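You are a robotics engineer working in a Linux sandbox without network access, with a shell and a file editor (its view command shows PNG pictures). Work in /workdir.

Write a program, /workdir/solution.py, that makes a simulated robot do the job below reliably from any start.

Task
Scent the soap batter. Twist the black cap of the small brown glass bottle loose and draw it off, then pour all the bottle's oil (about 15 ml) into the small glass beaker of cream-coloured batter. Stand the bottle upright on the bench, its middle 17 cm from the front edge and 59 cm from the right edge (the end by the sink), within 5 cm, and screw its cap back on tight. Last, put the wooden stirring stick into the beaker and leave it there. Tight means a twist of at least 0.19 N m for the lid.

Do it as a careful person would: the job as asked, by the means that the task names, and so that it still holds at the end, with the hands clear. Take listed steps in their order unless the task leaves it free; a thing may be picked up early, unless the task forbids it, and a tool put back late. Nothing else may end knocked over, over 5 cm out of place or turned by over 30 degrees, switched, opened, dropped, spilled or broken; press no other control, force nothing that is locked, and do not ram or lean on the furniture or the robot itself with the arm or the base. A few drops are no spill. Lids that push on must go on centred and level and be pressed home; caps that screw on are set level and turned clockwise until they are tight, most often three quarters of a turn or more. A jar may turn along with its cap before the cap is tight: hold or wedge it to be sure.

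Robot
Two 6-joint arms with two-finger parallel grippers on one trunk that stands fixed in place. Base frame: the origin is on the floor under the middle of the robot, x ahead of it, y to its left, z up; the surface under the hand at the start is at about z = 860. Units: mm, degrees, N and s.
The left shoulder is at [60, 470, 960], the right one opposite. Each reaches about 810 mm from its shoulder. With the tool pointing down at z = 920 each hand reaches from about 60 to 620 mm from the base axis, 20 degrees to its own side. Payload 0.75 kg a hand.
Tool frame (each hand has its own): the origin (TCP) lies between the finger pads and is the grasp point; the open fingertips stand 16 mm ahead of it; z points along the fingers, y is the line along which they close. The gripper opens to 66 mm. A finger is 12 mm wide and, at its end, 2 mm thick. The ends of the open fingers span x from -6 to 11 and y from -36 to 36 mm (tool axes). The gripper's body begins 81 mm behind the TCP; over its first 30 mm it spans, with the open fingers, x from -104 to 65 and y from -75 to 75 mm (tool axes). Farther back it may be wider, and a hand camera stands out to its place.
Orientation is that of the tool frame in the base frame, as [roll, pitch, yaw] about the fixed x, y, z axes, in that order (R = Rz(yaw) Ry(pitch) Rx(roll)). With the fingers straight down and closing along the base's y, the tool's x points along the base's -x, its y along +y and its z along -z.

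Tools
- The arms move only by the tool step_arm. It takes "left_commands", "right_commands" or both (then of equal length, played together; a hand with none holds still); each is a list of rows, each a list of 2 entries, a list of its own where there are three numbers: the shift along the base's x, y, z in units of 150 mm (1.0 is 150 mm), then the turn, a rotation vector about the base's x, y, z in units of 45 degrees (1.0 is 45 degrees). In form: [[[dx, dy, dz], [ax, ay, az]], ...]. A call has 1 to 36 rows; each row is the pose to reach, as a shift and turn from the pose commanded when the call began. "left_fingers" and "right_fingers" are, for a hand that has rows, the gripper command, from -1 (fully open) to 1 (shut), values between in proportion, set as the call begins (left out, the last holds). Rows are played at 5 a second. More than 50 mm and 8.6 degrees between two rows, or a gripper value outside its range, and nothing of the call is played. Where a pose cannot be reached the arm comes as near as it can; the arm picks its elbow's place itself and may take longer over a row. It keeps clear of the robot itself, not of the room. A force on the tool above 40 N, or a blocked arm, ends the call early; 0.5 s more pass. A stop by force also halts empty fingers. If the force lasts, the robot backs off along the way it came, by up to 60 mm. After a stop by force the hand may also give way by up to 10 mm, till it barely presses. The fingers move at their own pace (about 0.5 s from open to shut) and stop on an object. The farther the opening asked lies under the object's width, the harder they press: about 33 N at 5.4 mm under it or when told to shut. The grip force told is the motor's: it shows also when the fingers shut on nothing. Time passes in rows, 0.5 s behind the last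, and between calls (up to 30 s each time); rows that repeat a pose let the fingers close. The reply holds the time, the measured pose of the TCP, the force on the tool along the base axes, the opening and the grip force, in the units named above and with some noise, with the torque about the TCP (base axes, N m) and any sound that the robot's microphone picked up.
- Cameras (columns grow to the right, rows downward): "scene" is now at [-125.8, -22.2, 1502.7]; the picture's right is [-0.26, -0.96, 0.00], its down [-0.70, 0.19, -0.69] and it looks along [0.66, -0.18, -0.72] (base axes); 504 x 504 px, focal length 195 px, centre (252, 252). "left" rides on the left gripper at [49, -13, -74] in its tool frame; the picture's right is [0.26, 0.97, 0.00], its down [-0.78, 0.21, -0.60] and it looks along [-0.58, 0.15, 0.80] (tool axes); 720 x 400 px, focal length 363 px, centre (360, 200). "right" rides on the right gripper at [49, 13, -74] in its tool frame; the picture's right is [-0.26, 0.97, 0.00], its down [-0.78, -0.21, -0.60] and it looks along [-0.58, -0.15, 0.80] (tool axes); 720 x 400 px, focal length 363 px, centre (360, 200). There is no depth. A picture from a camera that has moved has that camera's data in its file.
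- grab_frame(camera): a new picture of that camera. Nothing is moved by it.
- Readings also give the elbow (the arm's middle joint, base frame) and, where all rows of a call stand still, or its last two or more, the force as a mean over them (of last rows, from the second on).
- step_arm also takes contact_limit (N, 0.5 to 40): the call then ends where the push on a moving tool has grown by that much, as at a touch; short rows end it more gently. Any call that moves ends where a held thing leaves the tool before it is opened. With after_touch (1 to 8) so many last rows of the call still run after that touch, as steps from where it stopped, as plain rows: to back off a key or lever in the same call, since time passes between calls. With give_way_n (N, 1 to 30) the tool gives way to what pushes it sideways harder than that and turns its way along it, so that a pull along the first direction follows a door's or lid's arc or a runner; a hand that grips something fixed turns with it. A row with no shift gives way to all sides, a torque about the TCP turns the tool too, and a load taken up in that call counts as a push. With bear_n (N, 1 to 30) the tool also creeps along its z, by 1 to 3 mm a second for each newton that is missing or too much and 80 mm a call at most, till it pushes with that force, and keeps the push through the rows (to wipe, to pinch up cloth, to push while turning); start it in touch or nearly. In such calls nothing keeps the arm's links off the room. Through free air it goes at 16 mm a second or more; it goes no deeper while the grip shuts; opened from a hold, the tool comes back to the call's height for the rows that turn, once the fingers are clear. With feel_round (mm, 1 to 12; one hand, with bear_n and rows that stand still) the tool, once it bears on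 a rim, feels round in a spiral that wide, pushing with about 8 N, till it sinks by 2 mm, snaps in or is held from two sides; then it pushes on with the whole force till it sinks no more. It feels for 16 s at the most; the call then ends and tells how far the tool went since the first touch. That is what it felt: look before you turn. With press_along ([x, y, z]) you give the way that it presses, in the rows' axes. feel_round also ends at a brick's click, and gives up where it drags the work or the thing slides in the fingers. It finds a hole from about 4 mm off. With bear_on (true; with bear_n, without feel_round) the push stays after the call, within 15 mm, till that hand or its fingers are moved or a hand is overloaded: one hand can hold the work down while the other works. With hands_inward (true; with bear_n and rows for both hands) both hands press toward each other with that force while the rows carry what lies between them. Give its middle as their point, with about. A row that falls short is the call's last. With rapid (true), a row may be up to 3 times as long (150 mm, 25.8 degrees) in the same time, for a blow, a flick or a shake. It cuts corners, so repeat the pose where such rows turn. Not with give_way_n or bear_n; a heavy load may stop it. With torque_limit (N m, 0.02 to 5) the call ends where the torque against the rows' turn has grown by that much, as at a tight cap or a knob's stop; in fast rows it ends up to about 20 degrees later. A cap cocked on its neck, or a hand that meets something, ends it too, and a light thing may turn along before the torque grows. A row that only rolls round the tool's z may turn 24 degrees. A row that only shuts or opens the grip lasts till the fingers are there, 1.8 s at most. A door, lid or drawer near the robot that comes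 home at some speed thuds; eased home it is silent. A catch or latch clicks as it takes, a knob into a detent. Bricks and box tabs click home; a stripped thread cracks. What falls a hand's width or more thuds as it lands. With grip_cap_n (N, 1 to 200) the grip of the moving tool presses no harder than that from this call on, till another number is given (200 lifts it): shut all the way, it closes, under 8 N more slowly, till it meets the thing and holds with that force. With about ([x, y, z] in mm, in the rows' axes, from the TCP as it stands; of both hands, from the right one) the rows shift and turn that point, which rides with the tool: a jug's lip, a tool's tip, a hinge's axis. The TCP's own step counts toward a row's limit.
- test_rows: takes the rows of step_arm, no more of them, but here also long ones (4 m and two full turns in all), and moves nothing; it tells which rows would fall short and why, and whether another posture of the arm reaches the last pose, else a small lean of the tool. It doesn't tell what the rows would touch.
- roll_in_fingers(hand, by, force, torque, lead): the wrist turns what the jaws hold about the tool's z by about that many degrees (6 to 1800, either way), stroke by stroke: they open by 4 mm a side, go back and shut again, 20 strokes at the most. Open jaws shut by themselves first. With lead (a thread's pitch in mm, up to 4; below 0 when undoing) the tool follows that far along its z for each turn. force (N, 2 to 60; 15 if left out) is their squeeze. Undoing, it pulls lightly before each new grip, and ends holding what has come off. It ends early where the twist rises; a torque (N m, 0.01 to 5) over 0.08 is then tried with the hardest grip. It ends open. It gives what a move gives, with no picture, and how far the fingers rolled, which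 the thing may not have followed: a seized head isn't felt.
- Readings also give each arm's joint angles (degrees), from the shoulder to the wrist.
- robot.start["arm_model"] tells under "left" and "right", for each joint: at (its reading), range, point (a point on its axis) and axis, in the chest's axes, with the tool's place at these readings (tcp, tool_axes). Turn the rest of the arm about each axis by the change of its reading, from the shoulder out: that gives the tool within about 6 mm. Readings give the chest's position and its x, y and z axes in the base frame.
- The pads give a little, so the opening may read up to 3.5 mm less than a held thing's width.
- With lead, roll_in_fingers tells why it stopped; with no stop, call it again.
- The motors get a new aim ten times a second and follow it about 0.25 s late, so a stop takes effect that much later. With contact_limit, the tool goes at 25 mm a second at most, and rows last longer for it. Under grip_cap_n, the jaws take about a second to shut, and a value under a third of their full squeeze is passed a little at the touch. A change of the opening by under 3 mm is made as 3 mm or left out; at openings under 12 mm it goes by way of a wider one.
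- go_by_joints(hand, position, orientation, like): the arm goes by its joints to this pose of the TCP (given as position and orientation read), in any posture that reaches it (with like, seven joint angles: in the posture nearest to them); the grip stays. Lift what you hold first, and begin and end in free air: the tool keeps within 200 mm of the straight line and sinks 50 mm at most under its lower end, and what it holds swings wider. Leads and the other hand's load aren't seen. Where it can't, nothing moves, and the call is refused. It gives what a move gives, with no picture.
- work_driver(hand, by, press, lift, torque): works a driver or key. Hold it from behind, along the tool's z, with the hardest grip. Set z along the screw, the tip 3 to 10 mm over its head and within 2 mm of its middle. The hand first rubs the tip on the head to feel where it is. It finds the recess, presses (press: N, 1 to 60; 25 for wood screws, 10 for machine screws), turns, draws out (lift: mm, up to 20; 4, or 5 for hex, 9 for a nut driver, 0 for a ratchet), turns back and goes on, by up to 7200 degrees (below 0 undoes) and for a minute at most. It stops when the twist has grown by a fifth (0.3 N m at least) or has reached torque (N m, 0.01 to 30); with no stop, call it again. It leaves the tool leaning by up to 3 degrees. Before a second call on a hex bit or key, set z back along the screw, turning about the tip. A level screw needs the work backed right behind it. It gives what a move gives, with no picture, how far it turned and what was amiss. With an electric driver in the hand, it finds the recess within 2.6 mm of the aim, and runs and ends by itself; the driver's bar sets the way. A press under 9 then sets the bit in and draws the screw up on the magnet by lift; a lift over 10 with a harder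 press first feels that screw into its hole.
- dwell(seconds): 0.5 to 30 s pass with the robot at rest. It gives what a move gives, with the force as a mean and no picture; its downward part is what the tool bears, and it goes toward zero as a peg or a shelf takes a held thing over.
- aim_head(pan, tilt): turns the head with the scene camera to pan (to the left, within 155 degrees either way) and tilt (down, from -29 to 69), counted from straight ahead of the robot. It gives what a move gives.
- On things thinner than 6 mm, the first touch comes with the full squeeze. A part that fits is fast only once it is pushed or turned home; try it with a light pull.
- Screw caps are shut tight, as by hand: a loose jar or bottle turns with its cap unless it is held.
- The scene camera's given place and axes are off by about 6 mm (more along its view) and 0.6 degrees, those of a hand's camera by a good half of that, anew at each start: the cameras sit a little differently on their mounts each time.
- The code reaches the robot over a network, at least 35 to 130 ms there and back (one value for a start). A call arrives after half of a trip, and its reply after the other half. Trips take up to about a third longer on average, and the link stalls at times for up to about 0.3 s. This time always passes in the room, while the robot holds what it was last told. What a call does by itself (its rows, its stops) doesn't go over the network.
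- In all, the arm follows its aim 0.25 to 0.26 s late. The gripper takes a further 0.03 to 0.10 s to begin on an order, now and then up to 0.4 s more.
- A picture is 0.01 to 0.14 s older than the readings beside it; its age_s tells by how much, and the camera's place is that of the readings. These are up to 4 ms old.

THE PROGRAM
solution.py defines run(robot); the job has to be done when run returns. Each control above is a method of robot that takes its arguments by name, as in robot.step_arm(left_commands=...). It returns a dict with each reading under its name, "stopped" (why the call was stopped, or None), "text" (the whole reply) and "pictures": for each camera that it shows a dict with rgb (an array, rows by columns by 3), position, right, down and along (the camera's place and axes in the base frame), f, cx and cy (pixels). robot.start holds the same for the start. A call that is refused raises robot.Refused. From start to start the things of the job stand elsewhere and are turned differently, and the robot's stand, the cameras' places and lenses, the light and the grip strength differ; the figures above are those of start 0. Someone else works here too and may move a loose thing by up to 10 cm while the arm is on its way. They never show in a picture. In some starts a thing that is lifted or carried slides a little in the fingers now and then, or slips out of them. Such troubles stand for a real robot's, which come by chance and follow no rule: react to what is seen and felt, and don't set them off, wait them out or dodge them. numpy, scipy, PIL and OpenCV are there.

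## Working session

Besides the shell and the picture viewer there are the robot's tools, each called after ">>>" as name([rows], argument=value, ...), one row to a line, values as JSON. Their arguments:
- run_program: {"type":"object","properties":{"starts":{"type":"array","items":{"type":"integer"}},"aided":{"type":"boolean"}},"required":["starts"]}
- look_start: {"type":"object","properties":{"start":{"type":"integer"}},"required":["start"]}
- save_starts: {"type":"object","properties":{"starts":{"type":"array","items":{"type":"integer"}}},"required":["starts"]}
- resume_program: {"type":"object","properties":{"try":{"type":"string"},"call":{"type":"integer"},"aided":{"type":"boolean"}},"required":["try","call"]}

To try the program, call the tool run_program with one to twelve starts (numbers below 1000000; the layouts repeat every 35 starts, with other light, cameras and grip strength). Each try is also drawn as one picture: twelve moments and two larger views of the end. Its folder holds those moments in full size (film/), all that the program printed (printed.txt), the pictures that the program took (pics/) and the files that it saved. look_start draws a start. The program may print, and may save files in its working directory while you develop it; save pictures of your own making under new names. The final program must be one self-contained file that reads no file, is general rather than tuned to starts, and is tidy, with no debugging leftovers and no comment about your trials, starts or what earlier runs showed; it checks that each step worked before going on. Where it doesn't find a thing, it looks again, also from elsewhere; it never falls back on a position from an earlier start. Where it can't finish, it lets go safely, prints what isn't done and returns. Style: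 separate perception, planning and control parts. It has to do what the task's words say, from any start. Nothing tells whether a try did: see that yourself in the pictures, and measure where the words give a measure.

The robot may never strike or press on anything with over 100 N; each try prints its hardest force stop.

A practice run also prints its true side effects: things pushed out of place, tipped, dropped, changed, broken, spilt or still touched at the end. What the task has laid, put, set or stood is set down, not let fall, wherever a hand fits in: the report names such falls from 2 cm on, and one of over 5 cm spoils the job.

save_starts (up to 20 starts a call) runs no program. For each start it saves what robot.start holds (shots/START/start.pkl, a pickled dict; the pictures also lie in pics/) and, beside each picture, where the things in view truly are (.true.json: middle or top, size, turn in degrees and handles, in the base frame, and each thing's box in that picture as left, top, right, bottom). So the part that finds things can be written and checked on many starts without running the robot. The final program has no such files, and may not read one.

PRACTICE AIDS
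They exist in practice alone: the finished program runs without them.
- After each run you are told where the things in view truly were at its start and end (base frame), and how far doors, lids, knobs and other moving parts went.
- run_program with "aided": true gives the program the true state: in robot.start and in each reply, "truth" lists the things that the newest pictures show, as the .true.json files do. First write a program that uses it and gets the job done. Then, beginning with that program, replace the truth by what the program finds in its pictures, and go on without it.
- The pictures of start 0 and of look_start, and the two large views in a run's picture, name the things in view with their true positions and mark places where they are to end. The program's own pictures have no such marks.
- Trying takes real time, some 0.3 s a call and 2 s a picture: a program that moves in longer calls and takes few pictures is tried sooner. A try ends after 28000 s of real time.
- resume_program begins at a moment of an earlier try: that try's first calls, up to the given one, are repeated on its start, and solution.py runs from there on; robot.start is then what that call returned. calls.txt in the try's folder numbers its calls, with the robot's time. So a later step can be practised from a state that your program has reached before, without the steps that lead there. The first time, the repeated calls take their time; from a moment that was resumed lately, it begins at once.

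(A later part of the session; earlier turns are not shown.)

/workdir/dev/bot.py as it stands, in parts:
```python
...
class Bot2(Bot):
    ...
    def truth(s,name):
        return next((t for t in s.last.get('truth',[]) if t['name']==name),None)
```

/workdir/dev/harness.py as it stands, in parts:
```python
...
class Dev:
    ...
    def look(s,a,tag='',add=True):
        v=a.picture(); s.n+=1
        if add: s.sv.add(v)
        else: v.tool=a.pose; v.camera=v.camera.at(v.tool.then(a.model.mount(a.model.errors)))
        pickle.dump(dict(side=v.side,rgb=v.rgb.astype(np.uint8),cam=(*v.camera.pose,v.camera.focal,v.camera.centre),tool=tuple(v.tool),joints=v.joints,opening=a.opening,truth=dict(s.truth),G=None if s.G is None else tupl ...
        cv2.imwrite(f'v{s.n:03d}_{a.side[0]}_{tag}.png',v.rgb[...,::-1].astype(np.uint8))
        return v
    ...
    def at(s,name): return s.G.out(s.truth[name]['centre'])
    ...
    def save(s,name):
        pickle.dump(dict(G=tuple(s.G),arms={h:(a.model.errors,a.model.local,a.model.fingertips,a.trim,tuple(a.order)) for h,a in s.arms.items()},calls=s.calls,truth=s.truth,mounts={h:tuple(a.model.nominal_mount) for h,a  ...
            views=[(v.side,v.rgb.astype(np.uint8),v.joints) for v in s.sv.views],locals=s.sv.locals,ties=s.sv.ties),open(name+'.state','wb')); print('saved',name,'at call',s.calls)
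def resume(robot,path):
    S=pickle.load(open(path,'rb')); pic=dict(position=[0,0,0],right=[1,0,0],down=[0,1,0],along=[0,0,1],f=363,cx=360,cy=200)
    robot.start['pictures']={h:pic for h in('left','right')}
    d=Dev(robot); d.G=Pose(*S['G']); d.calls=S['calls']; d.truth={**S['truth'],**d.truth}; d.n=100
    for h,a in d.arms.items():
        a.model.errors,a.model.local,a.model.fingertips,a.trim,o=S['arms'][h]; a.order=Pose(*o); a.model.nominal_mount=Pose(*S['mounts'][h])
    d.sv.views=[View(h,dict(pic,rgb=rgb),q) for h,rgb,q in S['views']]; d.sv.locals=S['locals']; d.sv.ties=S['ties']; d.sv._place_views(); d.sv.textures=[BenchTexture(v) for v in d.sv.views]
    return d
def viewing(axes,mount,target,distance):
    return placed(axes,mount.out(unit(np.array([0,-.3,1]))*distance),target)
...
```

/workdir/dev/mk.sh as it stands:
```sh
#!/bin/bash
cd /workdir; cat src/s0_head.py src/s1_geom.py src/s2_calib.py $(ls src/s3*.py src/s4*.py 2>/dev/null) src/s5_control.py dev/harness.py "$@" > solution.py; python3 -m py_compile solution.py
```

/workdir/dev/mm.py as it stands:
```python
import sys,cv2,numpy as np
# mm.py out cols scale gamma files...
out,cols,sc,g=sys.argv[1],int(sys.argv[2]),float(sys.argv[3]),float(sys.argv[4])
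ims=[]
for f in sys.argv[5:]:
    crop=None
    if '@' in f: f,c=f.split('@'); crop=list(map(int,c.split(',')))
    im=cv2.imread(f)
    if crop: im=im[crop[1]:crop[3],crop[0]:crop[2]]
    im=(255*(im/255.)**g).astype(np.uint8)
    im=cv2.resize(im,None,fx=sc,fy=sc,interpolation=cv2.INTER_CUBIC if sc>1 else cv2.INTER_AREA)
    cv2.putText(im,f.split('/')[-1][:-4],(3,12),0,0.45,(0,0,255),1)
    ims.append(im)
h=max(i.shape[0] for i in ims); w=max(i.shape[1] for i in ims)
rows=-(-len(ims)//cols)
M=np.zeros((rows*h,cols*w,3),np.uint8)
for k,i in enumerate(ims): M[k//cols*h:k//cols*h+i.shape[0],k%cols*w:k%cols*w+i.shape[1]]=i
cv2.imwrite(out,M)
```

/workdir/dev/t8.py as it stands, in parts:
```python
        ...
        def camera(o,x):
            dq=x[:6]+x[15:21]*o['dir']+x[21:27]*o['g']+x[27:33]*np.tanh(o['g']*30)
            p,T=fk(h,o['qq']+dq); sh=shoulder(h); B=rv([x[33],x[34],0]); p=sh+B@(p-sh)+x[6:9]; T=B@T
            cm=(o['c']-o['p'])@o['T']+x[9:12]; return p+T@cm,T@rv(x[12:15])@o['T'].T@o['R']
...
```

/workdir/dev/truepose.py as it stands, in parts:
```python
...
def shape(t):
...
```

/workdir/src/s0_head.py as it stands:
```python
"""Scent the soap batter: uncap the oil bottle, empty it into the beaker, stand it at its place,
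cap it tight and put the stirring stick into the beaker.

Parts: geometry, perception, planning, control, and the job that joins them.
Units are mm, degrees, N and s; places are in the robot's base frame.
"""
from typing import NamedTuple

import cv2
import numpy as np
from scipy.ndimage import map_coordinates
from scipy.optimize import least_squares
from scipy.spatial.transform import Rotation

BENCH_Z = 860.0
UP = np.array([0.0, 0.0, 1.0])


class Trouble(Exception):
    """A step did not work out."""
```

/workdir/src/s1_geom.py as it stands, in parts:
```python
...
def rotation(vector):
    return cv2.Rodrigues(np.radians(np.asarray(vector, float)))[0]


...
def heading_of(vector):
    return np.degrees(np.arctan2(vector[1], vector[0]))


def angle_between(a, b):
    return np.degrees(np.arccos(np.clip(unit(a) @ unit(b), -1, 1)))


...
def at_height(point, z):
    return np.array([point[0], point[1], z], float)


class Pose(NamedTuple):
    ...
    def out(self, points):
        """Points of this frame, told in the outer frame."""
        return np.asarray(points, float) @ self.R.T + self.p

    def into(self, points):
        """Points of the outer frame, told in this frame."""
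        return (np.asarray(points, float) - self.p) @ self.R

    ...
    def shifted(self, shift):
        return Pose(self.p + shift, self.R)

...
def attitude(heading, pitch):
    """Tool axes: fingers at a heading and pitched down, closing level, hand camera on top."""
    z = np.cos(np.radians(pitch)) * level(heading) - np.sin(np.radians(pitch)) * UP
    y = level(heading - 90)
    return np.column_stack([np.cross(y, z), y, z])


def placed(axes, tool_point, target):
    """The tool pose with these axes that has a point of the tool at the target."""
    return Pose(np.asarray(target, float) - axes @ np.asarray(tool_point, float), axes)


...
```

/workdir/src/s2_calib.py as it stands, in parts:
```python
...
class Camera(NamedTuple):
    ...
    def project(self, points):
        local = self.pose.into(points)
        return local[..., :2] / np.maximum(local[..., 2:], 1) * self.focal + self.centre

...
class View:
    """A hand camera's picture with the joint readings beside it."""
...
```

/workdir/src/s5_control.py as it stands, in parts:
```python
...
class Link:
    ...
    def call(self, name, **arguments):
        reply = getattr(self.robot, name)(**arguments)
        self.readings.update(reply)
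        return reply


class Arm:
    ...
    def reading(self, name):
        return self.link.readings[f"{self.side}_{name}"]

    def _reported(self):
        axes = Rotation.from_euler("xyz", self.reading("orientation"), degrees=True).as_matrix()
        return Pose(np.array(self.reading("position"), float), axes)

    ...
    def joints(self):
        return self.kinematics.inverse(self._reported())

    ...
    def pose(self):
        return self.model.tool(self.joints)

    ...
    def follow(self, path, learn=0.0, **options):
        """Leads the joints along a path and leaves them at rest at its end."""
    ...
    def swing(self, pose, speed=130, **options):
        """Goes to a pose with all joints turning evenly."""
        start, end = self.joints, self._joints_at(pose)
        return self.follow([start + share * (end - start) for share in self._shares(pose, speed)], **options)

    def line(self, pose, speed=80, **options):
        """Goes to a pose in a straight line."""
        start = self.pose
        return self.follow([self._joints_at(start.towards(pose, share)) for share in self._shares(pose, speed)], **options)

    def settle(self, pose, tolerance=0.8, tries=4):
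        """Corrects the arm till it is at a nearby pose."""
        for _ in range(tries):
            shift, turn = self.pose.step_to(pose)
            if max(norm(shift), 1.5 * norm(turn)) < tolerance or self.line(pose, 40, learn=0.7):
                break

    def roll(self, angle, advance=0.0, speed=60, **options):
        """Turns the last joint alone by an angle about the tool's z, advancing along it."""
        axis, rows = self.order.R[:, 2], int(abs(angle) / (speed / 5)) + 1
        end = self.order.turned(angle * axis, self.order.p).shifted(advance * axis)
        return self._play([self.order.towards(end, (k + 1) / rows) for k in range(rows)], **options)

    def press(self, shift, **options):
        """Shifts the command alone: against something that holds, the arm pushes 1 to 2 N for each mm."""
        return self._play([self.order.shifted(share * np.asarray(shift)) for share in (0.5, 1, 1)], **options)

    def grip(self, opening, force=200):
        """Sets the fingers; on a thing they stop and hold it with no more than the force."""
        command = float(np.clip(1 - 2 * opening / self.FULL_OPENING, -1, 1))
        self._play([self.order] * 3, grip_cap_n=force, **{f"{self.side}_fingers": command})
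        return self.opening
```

View /workdir/v/a.png

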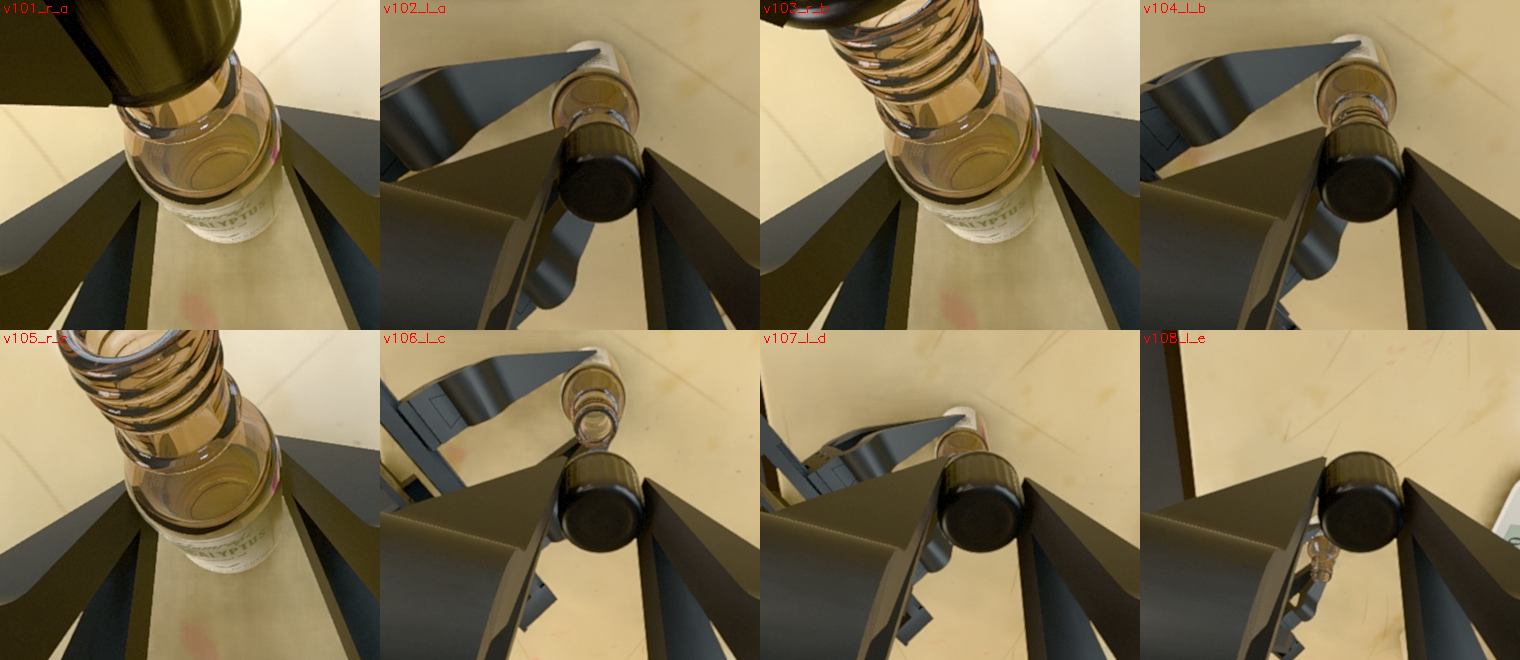

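```bash
cd /workdir; cat > dev/x5.py <<'E'
HOLD=np.array([4.,0,8]); AX=attitude(0,36)[2]; MOUTH=HOLD+50*AX
def run(robot):
    d=resume(robot,'/workdir/runs/011_start0/off.state'); L,R=d.L,d.R
    def s(tag):
        b,l=d.truth['oil dropper bottle'],d.truth['lid']
        print(tag,d.link.readings['time_s'],'q',R.joints,'w',R.opening,'F',R.reading('contact_force'),'B in hand',R.pose.into(d.G.out(b['centre'])),b['tilt'],round(angle_between(R.pose.R@AX,UP)),'C in hand',L.pose.into(d.G.out(l['centre'])),l['tilt'],{k:v for k,v in b.items() if k not in('name','centre','size','yaw','tilt','foot_top_z')})
    bk=at_height(d.at('batter beaker'),955); g=R.pose
    d.look(R,'full',False); s('start')
    L.swing(viewing(attitude(-75,20),L.model.nominal_mount,bk+[0,0,30],250))
    R.line(g.shifted([0,0,15]),30); d.look(R,'lift',False); s('lift')
    R.line(g.shifted([0,0,130])); d.look(R,'lift',False); s('lift')
    def pp(phi):
        ax=attitude(15,np.interp(phi,[0,90],[36,5]))@rotation([0,0,phi])
        return placed(ax,MOUTH,bk+[0,0,np.interp(phi,[0,50,90,180],[105,85,45,38])])
    R.line(pp(0)); d.look(L,'p0',False); s('over'); d.save('over'); last=0
    for phi in (60,80,95,110,125,145,180):
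        R.follow([R.model.joints(pp(a)) for a in np.linspace(last,phi,int((phi-last)/3)+1)[1:]]); last=phi
        d.look(L,f'p{phi}',False); d.look(R,f'p{phi}',False); s(phi)
    for k in range(3):
        d.link.call('dwell',seconds=3); d.look(L,f'w',False); d.look(R,f'w',False); s('wait')
    R.follow([R.model.joints(pp(a)) for a in np.linspace(180,0,37)[1:]]); d.look(L,'back',False); s('back')
    R.line(g.shifted([50,-50,130])); R.line(g.shifted([50,-50,15])); d.look(R,'empty',False); s('low'); d.save('poured')
E
dev/mk.sh dev/x5.py
```

```text
(no output)
```

>>> resume_program(try="011_start0", call=126, aided=true)

```text
start 0: the program ran to its end; ended at 225 s after 45 calls; force stops 0; side effects: scent is still touched; scent/cap is still touched; picture: runs/012_start0/film.png
truly, at the start (base frame, mm): oil dropper bottle middle [330.0, 140.0, 900.0], turned -60.0 degrees; batter beaker middle [485.0, -28.0, 907.0], turned 55.0 degrees; soap bench top [675.0, 550.0, 860.0], turned -90.0 degrees; stirring stick middle [720.0, -280.0, 959.0], turned -90.0 degrees; lid middle [330.0, 140.0, 934.0], turned -60.0 degrees; soap mould middle [525.0, -150.0, 878.0], turned -90.0 degrees; kitchen scale tare button middle [524.0, 95.0, 879.0], slid to -0.0 (shut 0.0, open 2.0); rubber stamp middle [520.0, -280.0, 899.0], turned -90.0 degrees
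truly, at the end (base frame, mm): oil dropper bottle middle [380.0, 90.0, 912.0], turned -61.0 degrees; batter beaker middle [485.0, -28.0, 907.0], turned 55.0 degrees; soap bench top [675.0, 550.0, 860.0], turned -90.0 degrees; stirring stick middle [720.0, -280.0, 959.0], turned -90.0 degrees; lid middle [458.0, 102.0, 1071.0], turned 98.0 degrees; kitchen scale middle [610.0, 150.0, 869.0], turned -90.0 degrees; soap mould middle [525.0, -150.0, 878.0], turned -90.0 degrees; pink pigment pump middle [753.0, 51.0, 1004.0], slid to -0.0 (shut 0.0, open 13.0); fresh calendula soap bar middle [520.0, 375.0, 872.0], turned -96.0 degrees; fresh juniper soap bar middle [625.0, 310.0, 872.0], turned -5.0 degrees; measuring jug middle [720.0, -50.0, 932.0], turned 110.0 degrees; pink pigment bottle middle [765.0, 45.0, 916.0], turned -115.0 degrees; soap mould middle [630.0, -190.0, 878.0], turned -90.0 degrees; press lever middle [648.0, 430.0, 1174.0], turned to -0.0 degrees (shut 0.0, open 90.0); rubber stamp middle [520.0, -280.0, 899.0], turned -90.0 degrees; stirrer plate stir dial middle [818.0, 115.0, 910.0], turned to 0.0 degrees (shut 0.0, open 180.0)
truly, parts that move: kitchen scale tare button slides from 0 (shut) to 2 (open) mm: -0 at the start, -0 to -0 on the way, -0 at the end; pink pigment pump slides from 0 (shut) to 13 (open) mm: -0 at the start, -0 to -0 on the way, -0 at the end; press lever turns from 0 (shut) to 90 (open) degrees: -0 at the start, -0 to -0 on the way, -0 at the end; press ram slides from 0 (shut) to 38 (open) mm: -0 at the start, -0 to -0 on the way, -0 at the end; stirrer plate stir dial turns from 0 (shut) to 180 (open) degrees: 0 at the start, 0 to 0 on the way, 0 at the end; stirrer plate heat dial turns from 270 (shut) to 0 (open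) degrees: 270 at the start, 270 to 270 on the way, 270 at the end; left hot plate heat dial turns from 210 (shut) to 0 (open) degrees: 210 at the start, 210 to 210 on the way, 210 at the end
start 157.7 q [ 75.7  45.1  69.2 -61.3  36.4 -95.1] w 30.6 F [0.1, 0.3, -0.3] B in hand [11.6  0.4  2.4] 1 0 C in hand [1.1 0.1 8.9] 1 {}
lift 171.1 q [ 75.7  43.7  68.7 -58.9  36.9 -98. ] w 30.6 F [0.6, 6.5, -1.9] B in hand [12.1  0.1  2.2] 1 1 C in hand [1.5 0.5 9.2] 69 {}
lift 173.9 q [  75.8   37.3   58.   -44.4   47.6 -117.7] w 30.6 F [0.4, -2.5, -2.4] B in hand [11.8  2.1  3.4] 1 1 C in hand [1.2 0.5 9.4] 69 {}
over 178.2 q [  56.8   25.6   79.4  -52.1   42.4 -106.6] w 30.6 F [1.3, 0.9, -1.0] B in hand [10.1  1.2  3.3] 0 0 C in hand [0.7 0.4 9.6] 69 {}
saved over at call 135
60 183.4 q [ 60.7  34.9  78.6 -90.8  43.  -11.2] w 30.6 F [2.8, 1.1, -2.1] B in hand [10.8  0.6  2.7] 57 57 C in hand [1.3 0.1 9.4] 69 {}
80 185.8 q [  61.2   38.    78.9 -102.9   46.5   19.7] w 30.6 F [2.8, 6.8, -2.7] B in hand [10.2  1.1  2.5] 77 77 C in hand [ 1.2 -0.   9.4] 69 {}
95 188.0 q [  61.    38.9   78.9 -107.2   48.5   38.1] w 30.6 F [1.6, 2.7, -2.1] B in hand [10.8  0.8  1.8] 91 91 C in hand [ 1.1 -0.1  9.5] 69 {}
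110 190.2 q [  60.7   37.7   79.  -106.9   48.2   52.3] w 30.6 F [1.3, -0.5, -1.9] B in hand [10.8  0.6  2.4] 103 103 C in hand [ 1.  -0.2  9.5] 69 {}
125 192.4 q [  60.4   36.5   79.6 -106.6   47.8   66.4] w 30.6 F [-1.6, -2.6, -2.4] B in hand [11.6  0.4  2.3] 115 114 C in hand [ 0.9 -0.2  9.6] 69 {}
145 194.8 q [  59.3   34.1   81.5 -107.2   46.4   86.5] w 30.6 F [-0.3, 1.1, -1.4] B in hand [11.6  0.9  2.4] 128 127 C in hand [ 0.9 -0.2  9.6] 69 {}
180 198.2 q [  57.1   30.7   86.4 -110.4   45.3  124.8] w 30.6 F [7.2, 11.2, -1.5] B in hand [12.4  0.5  2.7] 140 139 C in hand [ 0.9 -0.2  9.7] 69 {}
wait 202.0 q [  57.    30.6   86.6 -110.6   45.3  124.9] w 30.6 F [3.9, 7.6, -1.0] B in hand [12.9  0.2  1.7] 140 139 C in hand [ 1.6 -0.3  9.5] 69 {}
wait 205.8 q [  57.    30.6   86.8 -110.5   45.2  124.9] w 30.6 F [3.6, 6.4, -0.9] B in hand [12.5  0.4  2.2] 140 139 C in hand [1.4 0.6 9.3] 69 {}
wait 209.6 q [  57.    30.5   86.8 -110.5   45.2  124.9] w 30.6 F [1.7, 5.6, -1.7] B in hand [12.5  0.5  2.3] 140 139 C in hand [1.2 0.5 9.2] 69 {}
back 218.6 q [  56.7   25.7   79.1  -51.8   42.3 -107.1] w 30.6 F [3.0, 1.2, -1.5] B in hand [10.5  1.1  3. ] 0 0 C in hand [0.8 0.4 9.3] 69 {}
low 224.7 q [ 68.8  37.7  80.4 -64.8  29.4 -94.5] w 30.6 F [-0.5, -3.5, -1.8] B in hand [11.3  0.3  3.1] 1 0 C in hand [0.7 0.3 9.7] 69 {}
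saved poured at call 171
```

```bash
cd /workdir; r=runs/012_start0; python3 dev/mm.py v/a.png 5 1.0 0.7 $(for f in $r/v*_l_p{0,80,95,110,125,145,180}.png $r/v1*_l_w.png; do echo $f@200,0,500,200; done) ; python3 dev/mm.py v/b.png 5 1.0 0.7 $(for f in $r/v*_r_{full,p60,p80,p95,p110,p125,p145,p180,empty}.png $(ls $r/v*r_w.png | tail -1); do echo $f@190,0,490,270; done); python3 -c "
import cv2,numpy as np
cv2.imwrite('v/a.png',np.vstack([cv2.imread('v/a.png'),cv2.imread('v/b.png')]))"
```

```text
(no output)
```

View /workdir/v/a.png

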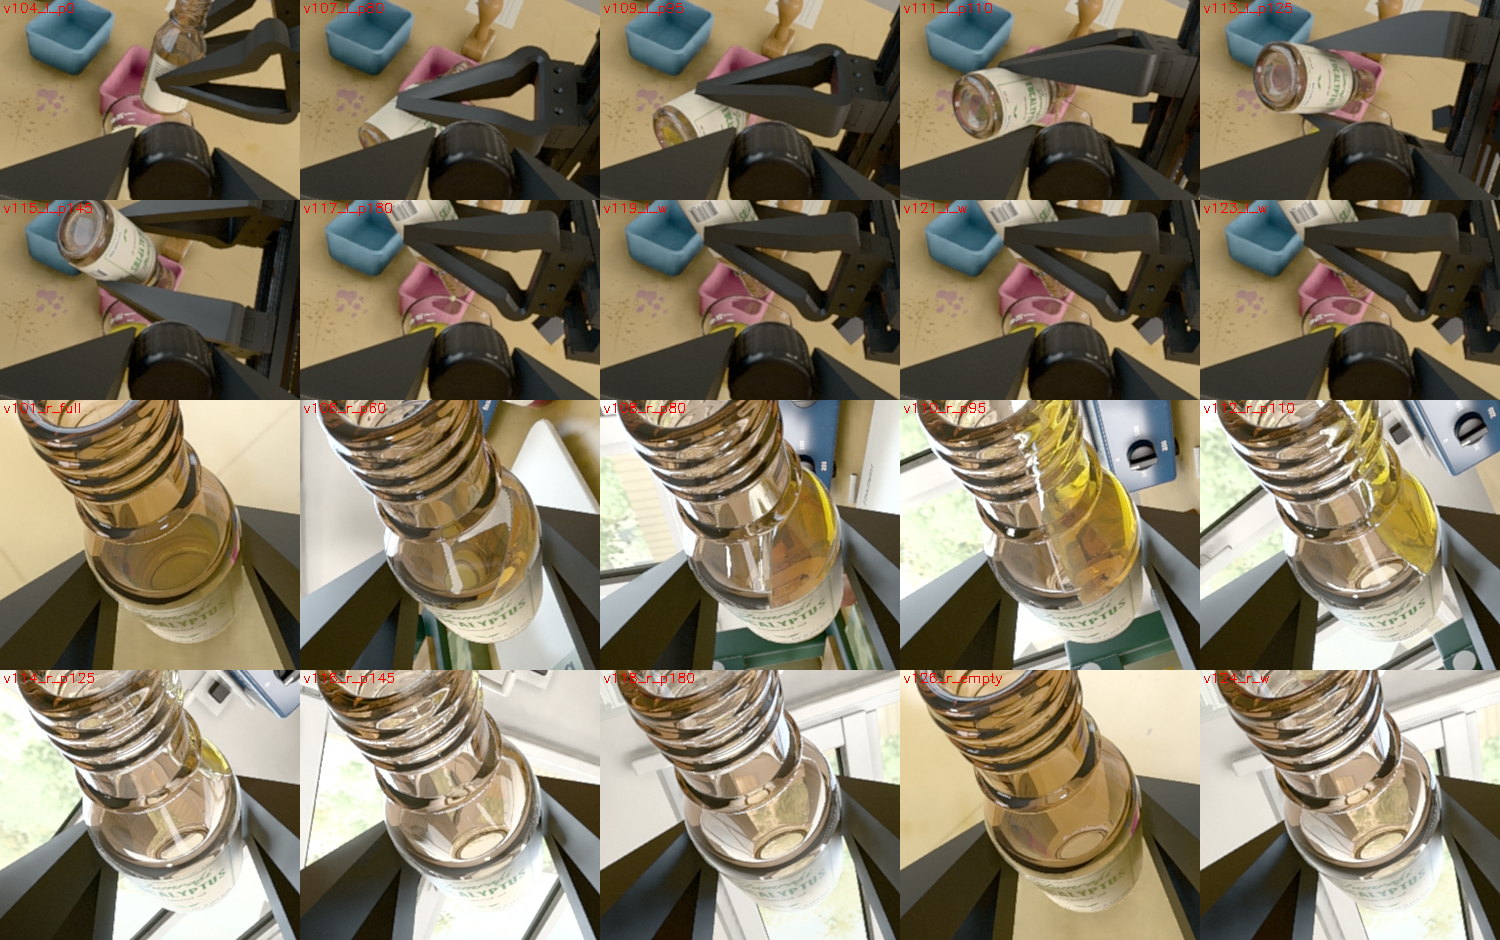

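```bash
cd /workdir; cat > dev/x6.py <<'E'
HOLD=np.array([4.,0,8]); AX=attitude(0,36)[2]; MOUTH=HOLD+50*AX
def run(robot):
    d=resume(robot,'/workdir/runs/012_start0/poured.state'); L,R=d.L,d.R
    def s(tag):
        d.link.call('grab_frame',camera='left'); b,l=d.truth['oil dropper bottle'],d.truth['lid']
        print(tag,'L',L.pose.p,round(heading_of(L.pose.R[:,0]),1),round(heading_of(L.order.R[:,0])-heading_of(L._reported().R[:,0]),1),'T',L.reading('ft_torque')[2],'Fz',L.reading('contact_force')[2],'w',L.opening,'Rz',R.pose.p[2].round(1),'B',b['centre'],b['yaw'],b['tilt'],'C',l['centre'],l['yaw'],l['tilt'])
    print(d.look(R,'low').ties)
    g=placed(attitude(35,36),HOLD,[378,90,860+30]); R.line(g.shifted([0,0,8]),30); R.settle(g.shifted([0,0,8])); R.line(g.shifted([0,0,-1]),15); R.press([0,0,-3]); d.st(R,'down',g); d.look(R,'stand')
    n=R.pose.out(MOUTH); top=placed(attitude(85,90),[1,0,9.3],at_height(n,938)); up=top.shifted([0,0,65])
    L.swing(up.shifted([0,30,60])); L.line(up); print(d.look(L,'up').ties); L.settle(up); s('up'); print(n,d.at('oil dropper bottle'))
    L.line(top.shifted([0,0,16]),40); L.settle(top.shifted([0,0,16])); d.look(L,'near'); d.look(R,'near',False); s('near'); d.save('near')
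    L.line(top,15); s('on'); L.press([0,0,-4]); s('pressed'); d.look(R,'on',False); d.save('on')
    for k in range(7):
        st=L.roll(65,.7,speed=25,torque_limit=0.25); s(f'turn{k}')
        if st: break
        d.save(f'turn{k}') if k>1 else 0
        L.grip(36); L.roll(-65); L.grip(0)
    d.link.call('dwell',seconds=1); s('dwell'); d.look(R,'tight',False); d.save('tight')
    for k in range(4): L.roll(1,speed=10); s('more')
E
dev/mk.sh dev/x6.py
```

```text
(no output)
```

>>> resume_program(try="012_start0", call=171, aided=true)

```text
start 0: the program ran to its end; ended at 289 s after 45 calls; force stops 0; side effects: scent is still touched; scent/cap is still touched; picture: runs/013_start0/film.png
truly, at the start (base frame, mm): oil dropper bottle middle [330.0, 140.0, 900.0], turned -60.0 degrees; batter beaker middle [485.0, -28.0, 907.0], turned 55.0 degrees; soap bench top [675.0, 550.0, 860.0], turned -90.0 degrees; stirring stick middle [720.0, -280.0, 959.0], turned -90.0 degrees; lid middle [330.0, 140.0, 934.0], turned -60.0 degrees; soap mould middle [525.0, -150.0, 878.0], turned -90.0 degrees; kitchen scale tare button middle [524.0, 95.0, 879.0], slid to -0.0 (shut 0.0, open 2.0); rubber stamp middle [520.0, -280.0, 899.0], turned -90.0 degrees
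truly, at the end (base frame, mm): oil dropper bottle middle [379.0, 94.0, 901.0], turned -68.0 degrees; batter beaker middle [485.0, -28.0, 907.0], turned 55.0 degrees; stirring stick middle [720.0, -280.0, 959.0], turned -90.0 degrees; lid middle [392.0, 86.0, 938.0], turned -148.0 degrees; kitchen scale middle [610.0, 150.0, 869.0], turned -90.0 degrees; soap mould middle [525.0, -150.0, 878.0], turned -90.0 degrees; fresh calendula soap bar middle [520.0, 375.0, 872.0], turned -96.0 degrees; fresh juniper soap bar middle [625.0, 310.0, 872.0], turned -5.0 degrees; measuring jug middle [720.0, -50.0, 932.0], turned 110.0 degrees; pink pigment pump middle [753.0, 51.0, 1004.0], slid to -0.0 (shut 0.0, open 13.0); soap mould middle [630.0, -190.0, 878.0], turned -90.0 degrees; pink pigment bottle middle [765.0, 45.0, 916.0], turned -115.0 degrees; rubber stamp middle [520.0, -280.0, 899.0], turned -90.0 degrees; stirrer plate stir dial middle [818.0, 115.0, 910.0], turned to 0.0 degrees (shut 0.0, open 180.0); fresh lavender soap bar middle [525.0, 500.0, 872.0], turned -86.0 degrees
truly, parts that move: kitchen scale tare button slides from 0 (shut) to 2 (open) mm: -0 at the start, -0 to -0 on the way, -0 at the end; press lever turns from 0 (shut) to 90 (open) degrees: -0 at the start, -0 to -0 on the way, -0 at the end; press ram slides from 0 (shut) to 38 (open) mm: -0 at the start, -0 to -0 on the way, -0 at the end; pink pigment pump slides from 0 (shut) to 13 (open) mm: -0 at the start, -0 to -0 on the way, -0 at the end; stirrer plate stir dial turns from 0 (shut) to 180 (open) degrees: 0 at the start, 0 to 0 on the way, 0 at the end; stirrer plate heat dial turns from 270 (shut) to 0 (open) degrees: 270 at the start, 270 to 270 on the way, 270 at the end; left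 hot plate heat dial turns from 210 (shut) to 0 (open) degrees: 210 at the start, 210 to 210 on the way, 210 at the end
0
179 down    t=236.4 r p=[371.7  84.4 892.3] err [ 0.9 -0.5  0.9] [ 0.2 -0.2 -0.3] F=[0.5, 2.6, 0.4] T=[-0.11, 0.02, -0.27] w=30.6 ff=32.9
162
up L [ 378.1   88.7 1012. ] 84.9 -0.1 T 0.0 Fz -1.6 w 22.5 Rz 892.2 B [379.0, 90.0, 900.0] -61.0 0 C [383.0, 88.0, 1003.0] -97.0 1
[378.8  89.4 940.8] [376.9  90.8 900. ]
near L [379.5  88.2 962. ] 84.8 -0.0 T -0.03 Fz 2.5 w 22.5 Rz 892.4 B [379.0, 90.0, 901.0] -61.0 0 C [383.0, 88.0, 954.0] -97.0 1
saved near at call 193
on L [379.5  88.3 957.5] 84.9 0.0 T 0.0 Fz 11.4 w 22.5 Rz 891.6 B [380.0, 89.0, 900.0] -61.0 0 C [383.0, 88.0, 949.0] -97.0 1
pressed L [379.9  87.9 957.6] 84.9 0.0 T -0.05 Fz 18.0 w 22.5 Rz 891.6 B [380.0, 89.0, 900.0] -61.0 0 C [384.0, 88.0, 949.0] -97.0 1
saved on at call 198
turn0 L [377.   85.5 957.4] 20.4 -0.5 T 0.1 Fz 10.1 w 22.5 Rz 891.7 B [380.0, 89.0, 900.0] -61.0 0 C [382.0, 85.0, 949.0] -162.0 1
   TEXT 204 step_arm stopped in row 11 (left hand): the torque grew by the amount asked; the commanded pose is now the measured one ['stopped in row 11 (left hand): the torque grew by the amount asked; the commanded pose is now the measured one']
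turn1 L [382.   86.4 954.4] 42.4 0.0 T 0.05 Fz 3.8 w 30.6 Rz 893.3 B [380.0, 93.0, 901.0] -68.0 13 C [393.0, 83.0, 936.0] -153.0 74
dwell L [383.1  86.7 955.2] 42.7 -0.3 T 0.05 Fz 4.8 w 29.4 Rz 893.3 B [380.0, 93.0, 901.0] -68.0 13 C [393.0, 83.0, 936.0] -151.0 72
saved tight at call 208
more L [383.5  87.  955.7] 42.6 -1.2 T 0.12 Fz 2.9 w 28.5 Rz 893.3 B [380.0, 93.0, 901.0] -68.0 14 C [394.0, 84.0, 937.0] -151.0 69
more L [383.9  87.4 957.2] 41.0 -0.6 T -0.04 Fz 3.8 w 27.6 Rz 893.3 B [380.0, 93.0, 901.0] -68.0 14 C [393.0, 85.0, 938.0] -152.0 64
more L [383.7  87.2 959.2] 39.9 -0.5 T 0.02 Fz 2.3 w 19.2 Rz 893.0 B [379.0, 94.0, 901.0] -68.0 14 C [393.0, 86.0, 938.0] -147.0 66
more L [383.5  86.9 959.3] 38.6 -0.2 T -0.01 Fz 5.0 w 19.2 Rz 893.0 B [379.0, 94.0, 901.0] -68.0 13 C [392.0, 86.0, 938.0] -148.0 66
```

```bash
cd /workdir; cat > dev/lib.py <<'E'
import glob,sys,os,json
exec(''.join(open(f).read() for f in sorted(glob.glob('/workdir/src/s[0-4]*.py'))))
import pickle,time
np.set_printoptions(precision=1,suppress=True,linewidth=190)
def load(f):
    f=sorted(glob.glob(f))[0]; D=pickle.load(open(f,'rb'))
    v=View(D['side'],dict(rgb=D['rgb'],position=[0,0,0],right=[1,0,0],down=[0,1,0],along=[0,0,1],f=363,cx=360,cy=200),D['joints'])
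    v.camera=Camera(Pose(*D['cam'][:2]),*D['cam'][2:]); v.tool=Pose(*D['tool']); v.D=D; v.name=f
    v.G=Pose(*D['G']) if D['G'] else None
    v.at=lambda n:v.G.out(D['truth'][n]['centre'])
    return v
def crop(v,centre,half,scale,pts=(),gamma=.7,text=''):
    c=np.round(centre).astype(int); hx,hy=(half,half) if np.isscalar(half) else half
    M=np.array([[scale,0,-(c[0]-hx)*scale],[0,scale,-(c[1]-hy)*scale]],float)
    im=cv2.warpAffine((255*(v.rgb[...,::-1]/255)**gamma).astype(np.uint8),M,(int(2*hx*scale),int(2*hy*scale)),flags=cv2.INTER_CUBIC)
    for P,col in zip(pts,[(0,0,255),(0,255,0),(255,0,0),(255,0,255),(0,255,255)]*9):
        for p in np.reshape(P,(-1,2)): cv2.circle(im,tuple(int(a) for a in np.clip((M@[*p,1])*4,-9999,9999)),4,col,-1,cv2.LINE_AA,2)
    cv2.putText(im,text,(3,12),0,.45,(0,0,255),1); return im
def sheet(ims,cols,out='/workdir/v/a.png'):
    h=max(i.shape[0] for i in ims); w=max(i.shape[1] for i in ims); M=np.zeros((-(-len(ims)//cols)*h,cols*w,3),np.uint8)
    for k,i in enumerate(ims): M[k//cols*h:k//cols*h+i.shape[0],k%cols*w:k%cols*w+i.shape[1]]=i
    cv2.imwrite(out,M)
E
cat > dev/t11.py <<'E'
exec(open('dev/lib.py').read())
ims=[]
for f,h,s in (('runs/008_start0/v010*pkl',60,4),('runs/011_start0/v106*pkl',60,4),('runs/013_start0/v*l_up.pkl',60,4),('runs/008_start0/v014*pkl',60,4),('runs/013_start0/v*r_stand.pkl',140,480/280),('runs/008_start0/v015*pkl',96,2.5)):
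    v=load(f); G=load('runs/008_start0/v014*pkl').G; v.G=G; b=v.at('oil dropper bottle')
    ims.append(crop(v,v.camera.project(b+[0,0,15]),h,s,text=f[5:]))
sheet(ims,3)
E
python3 dev/t11.py
```

```text
(no output)
```

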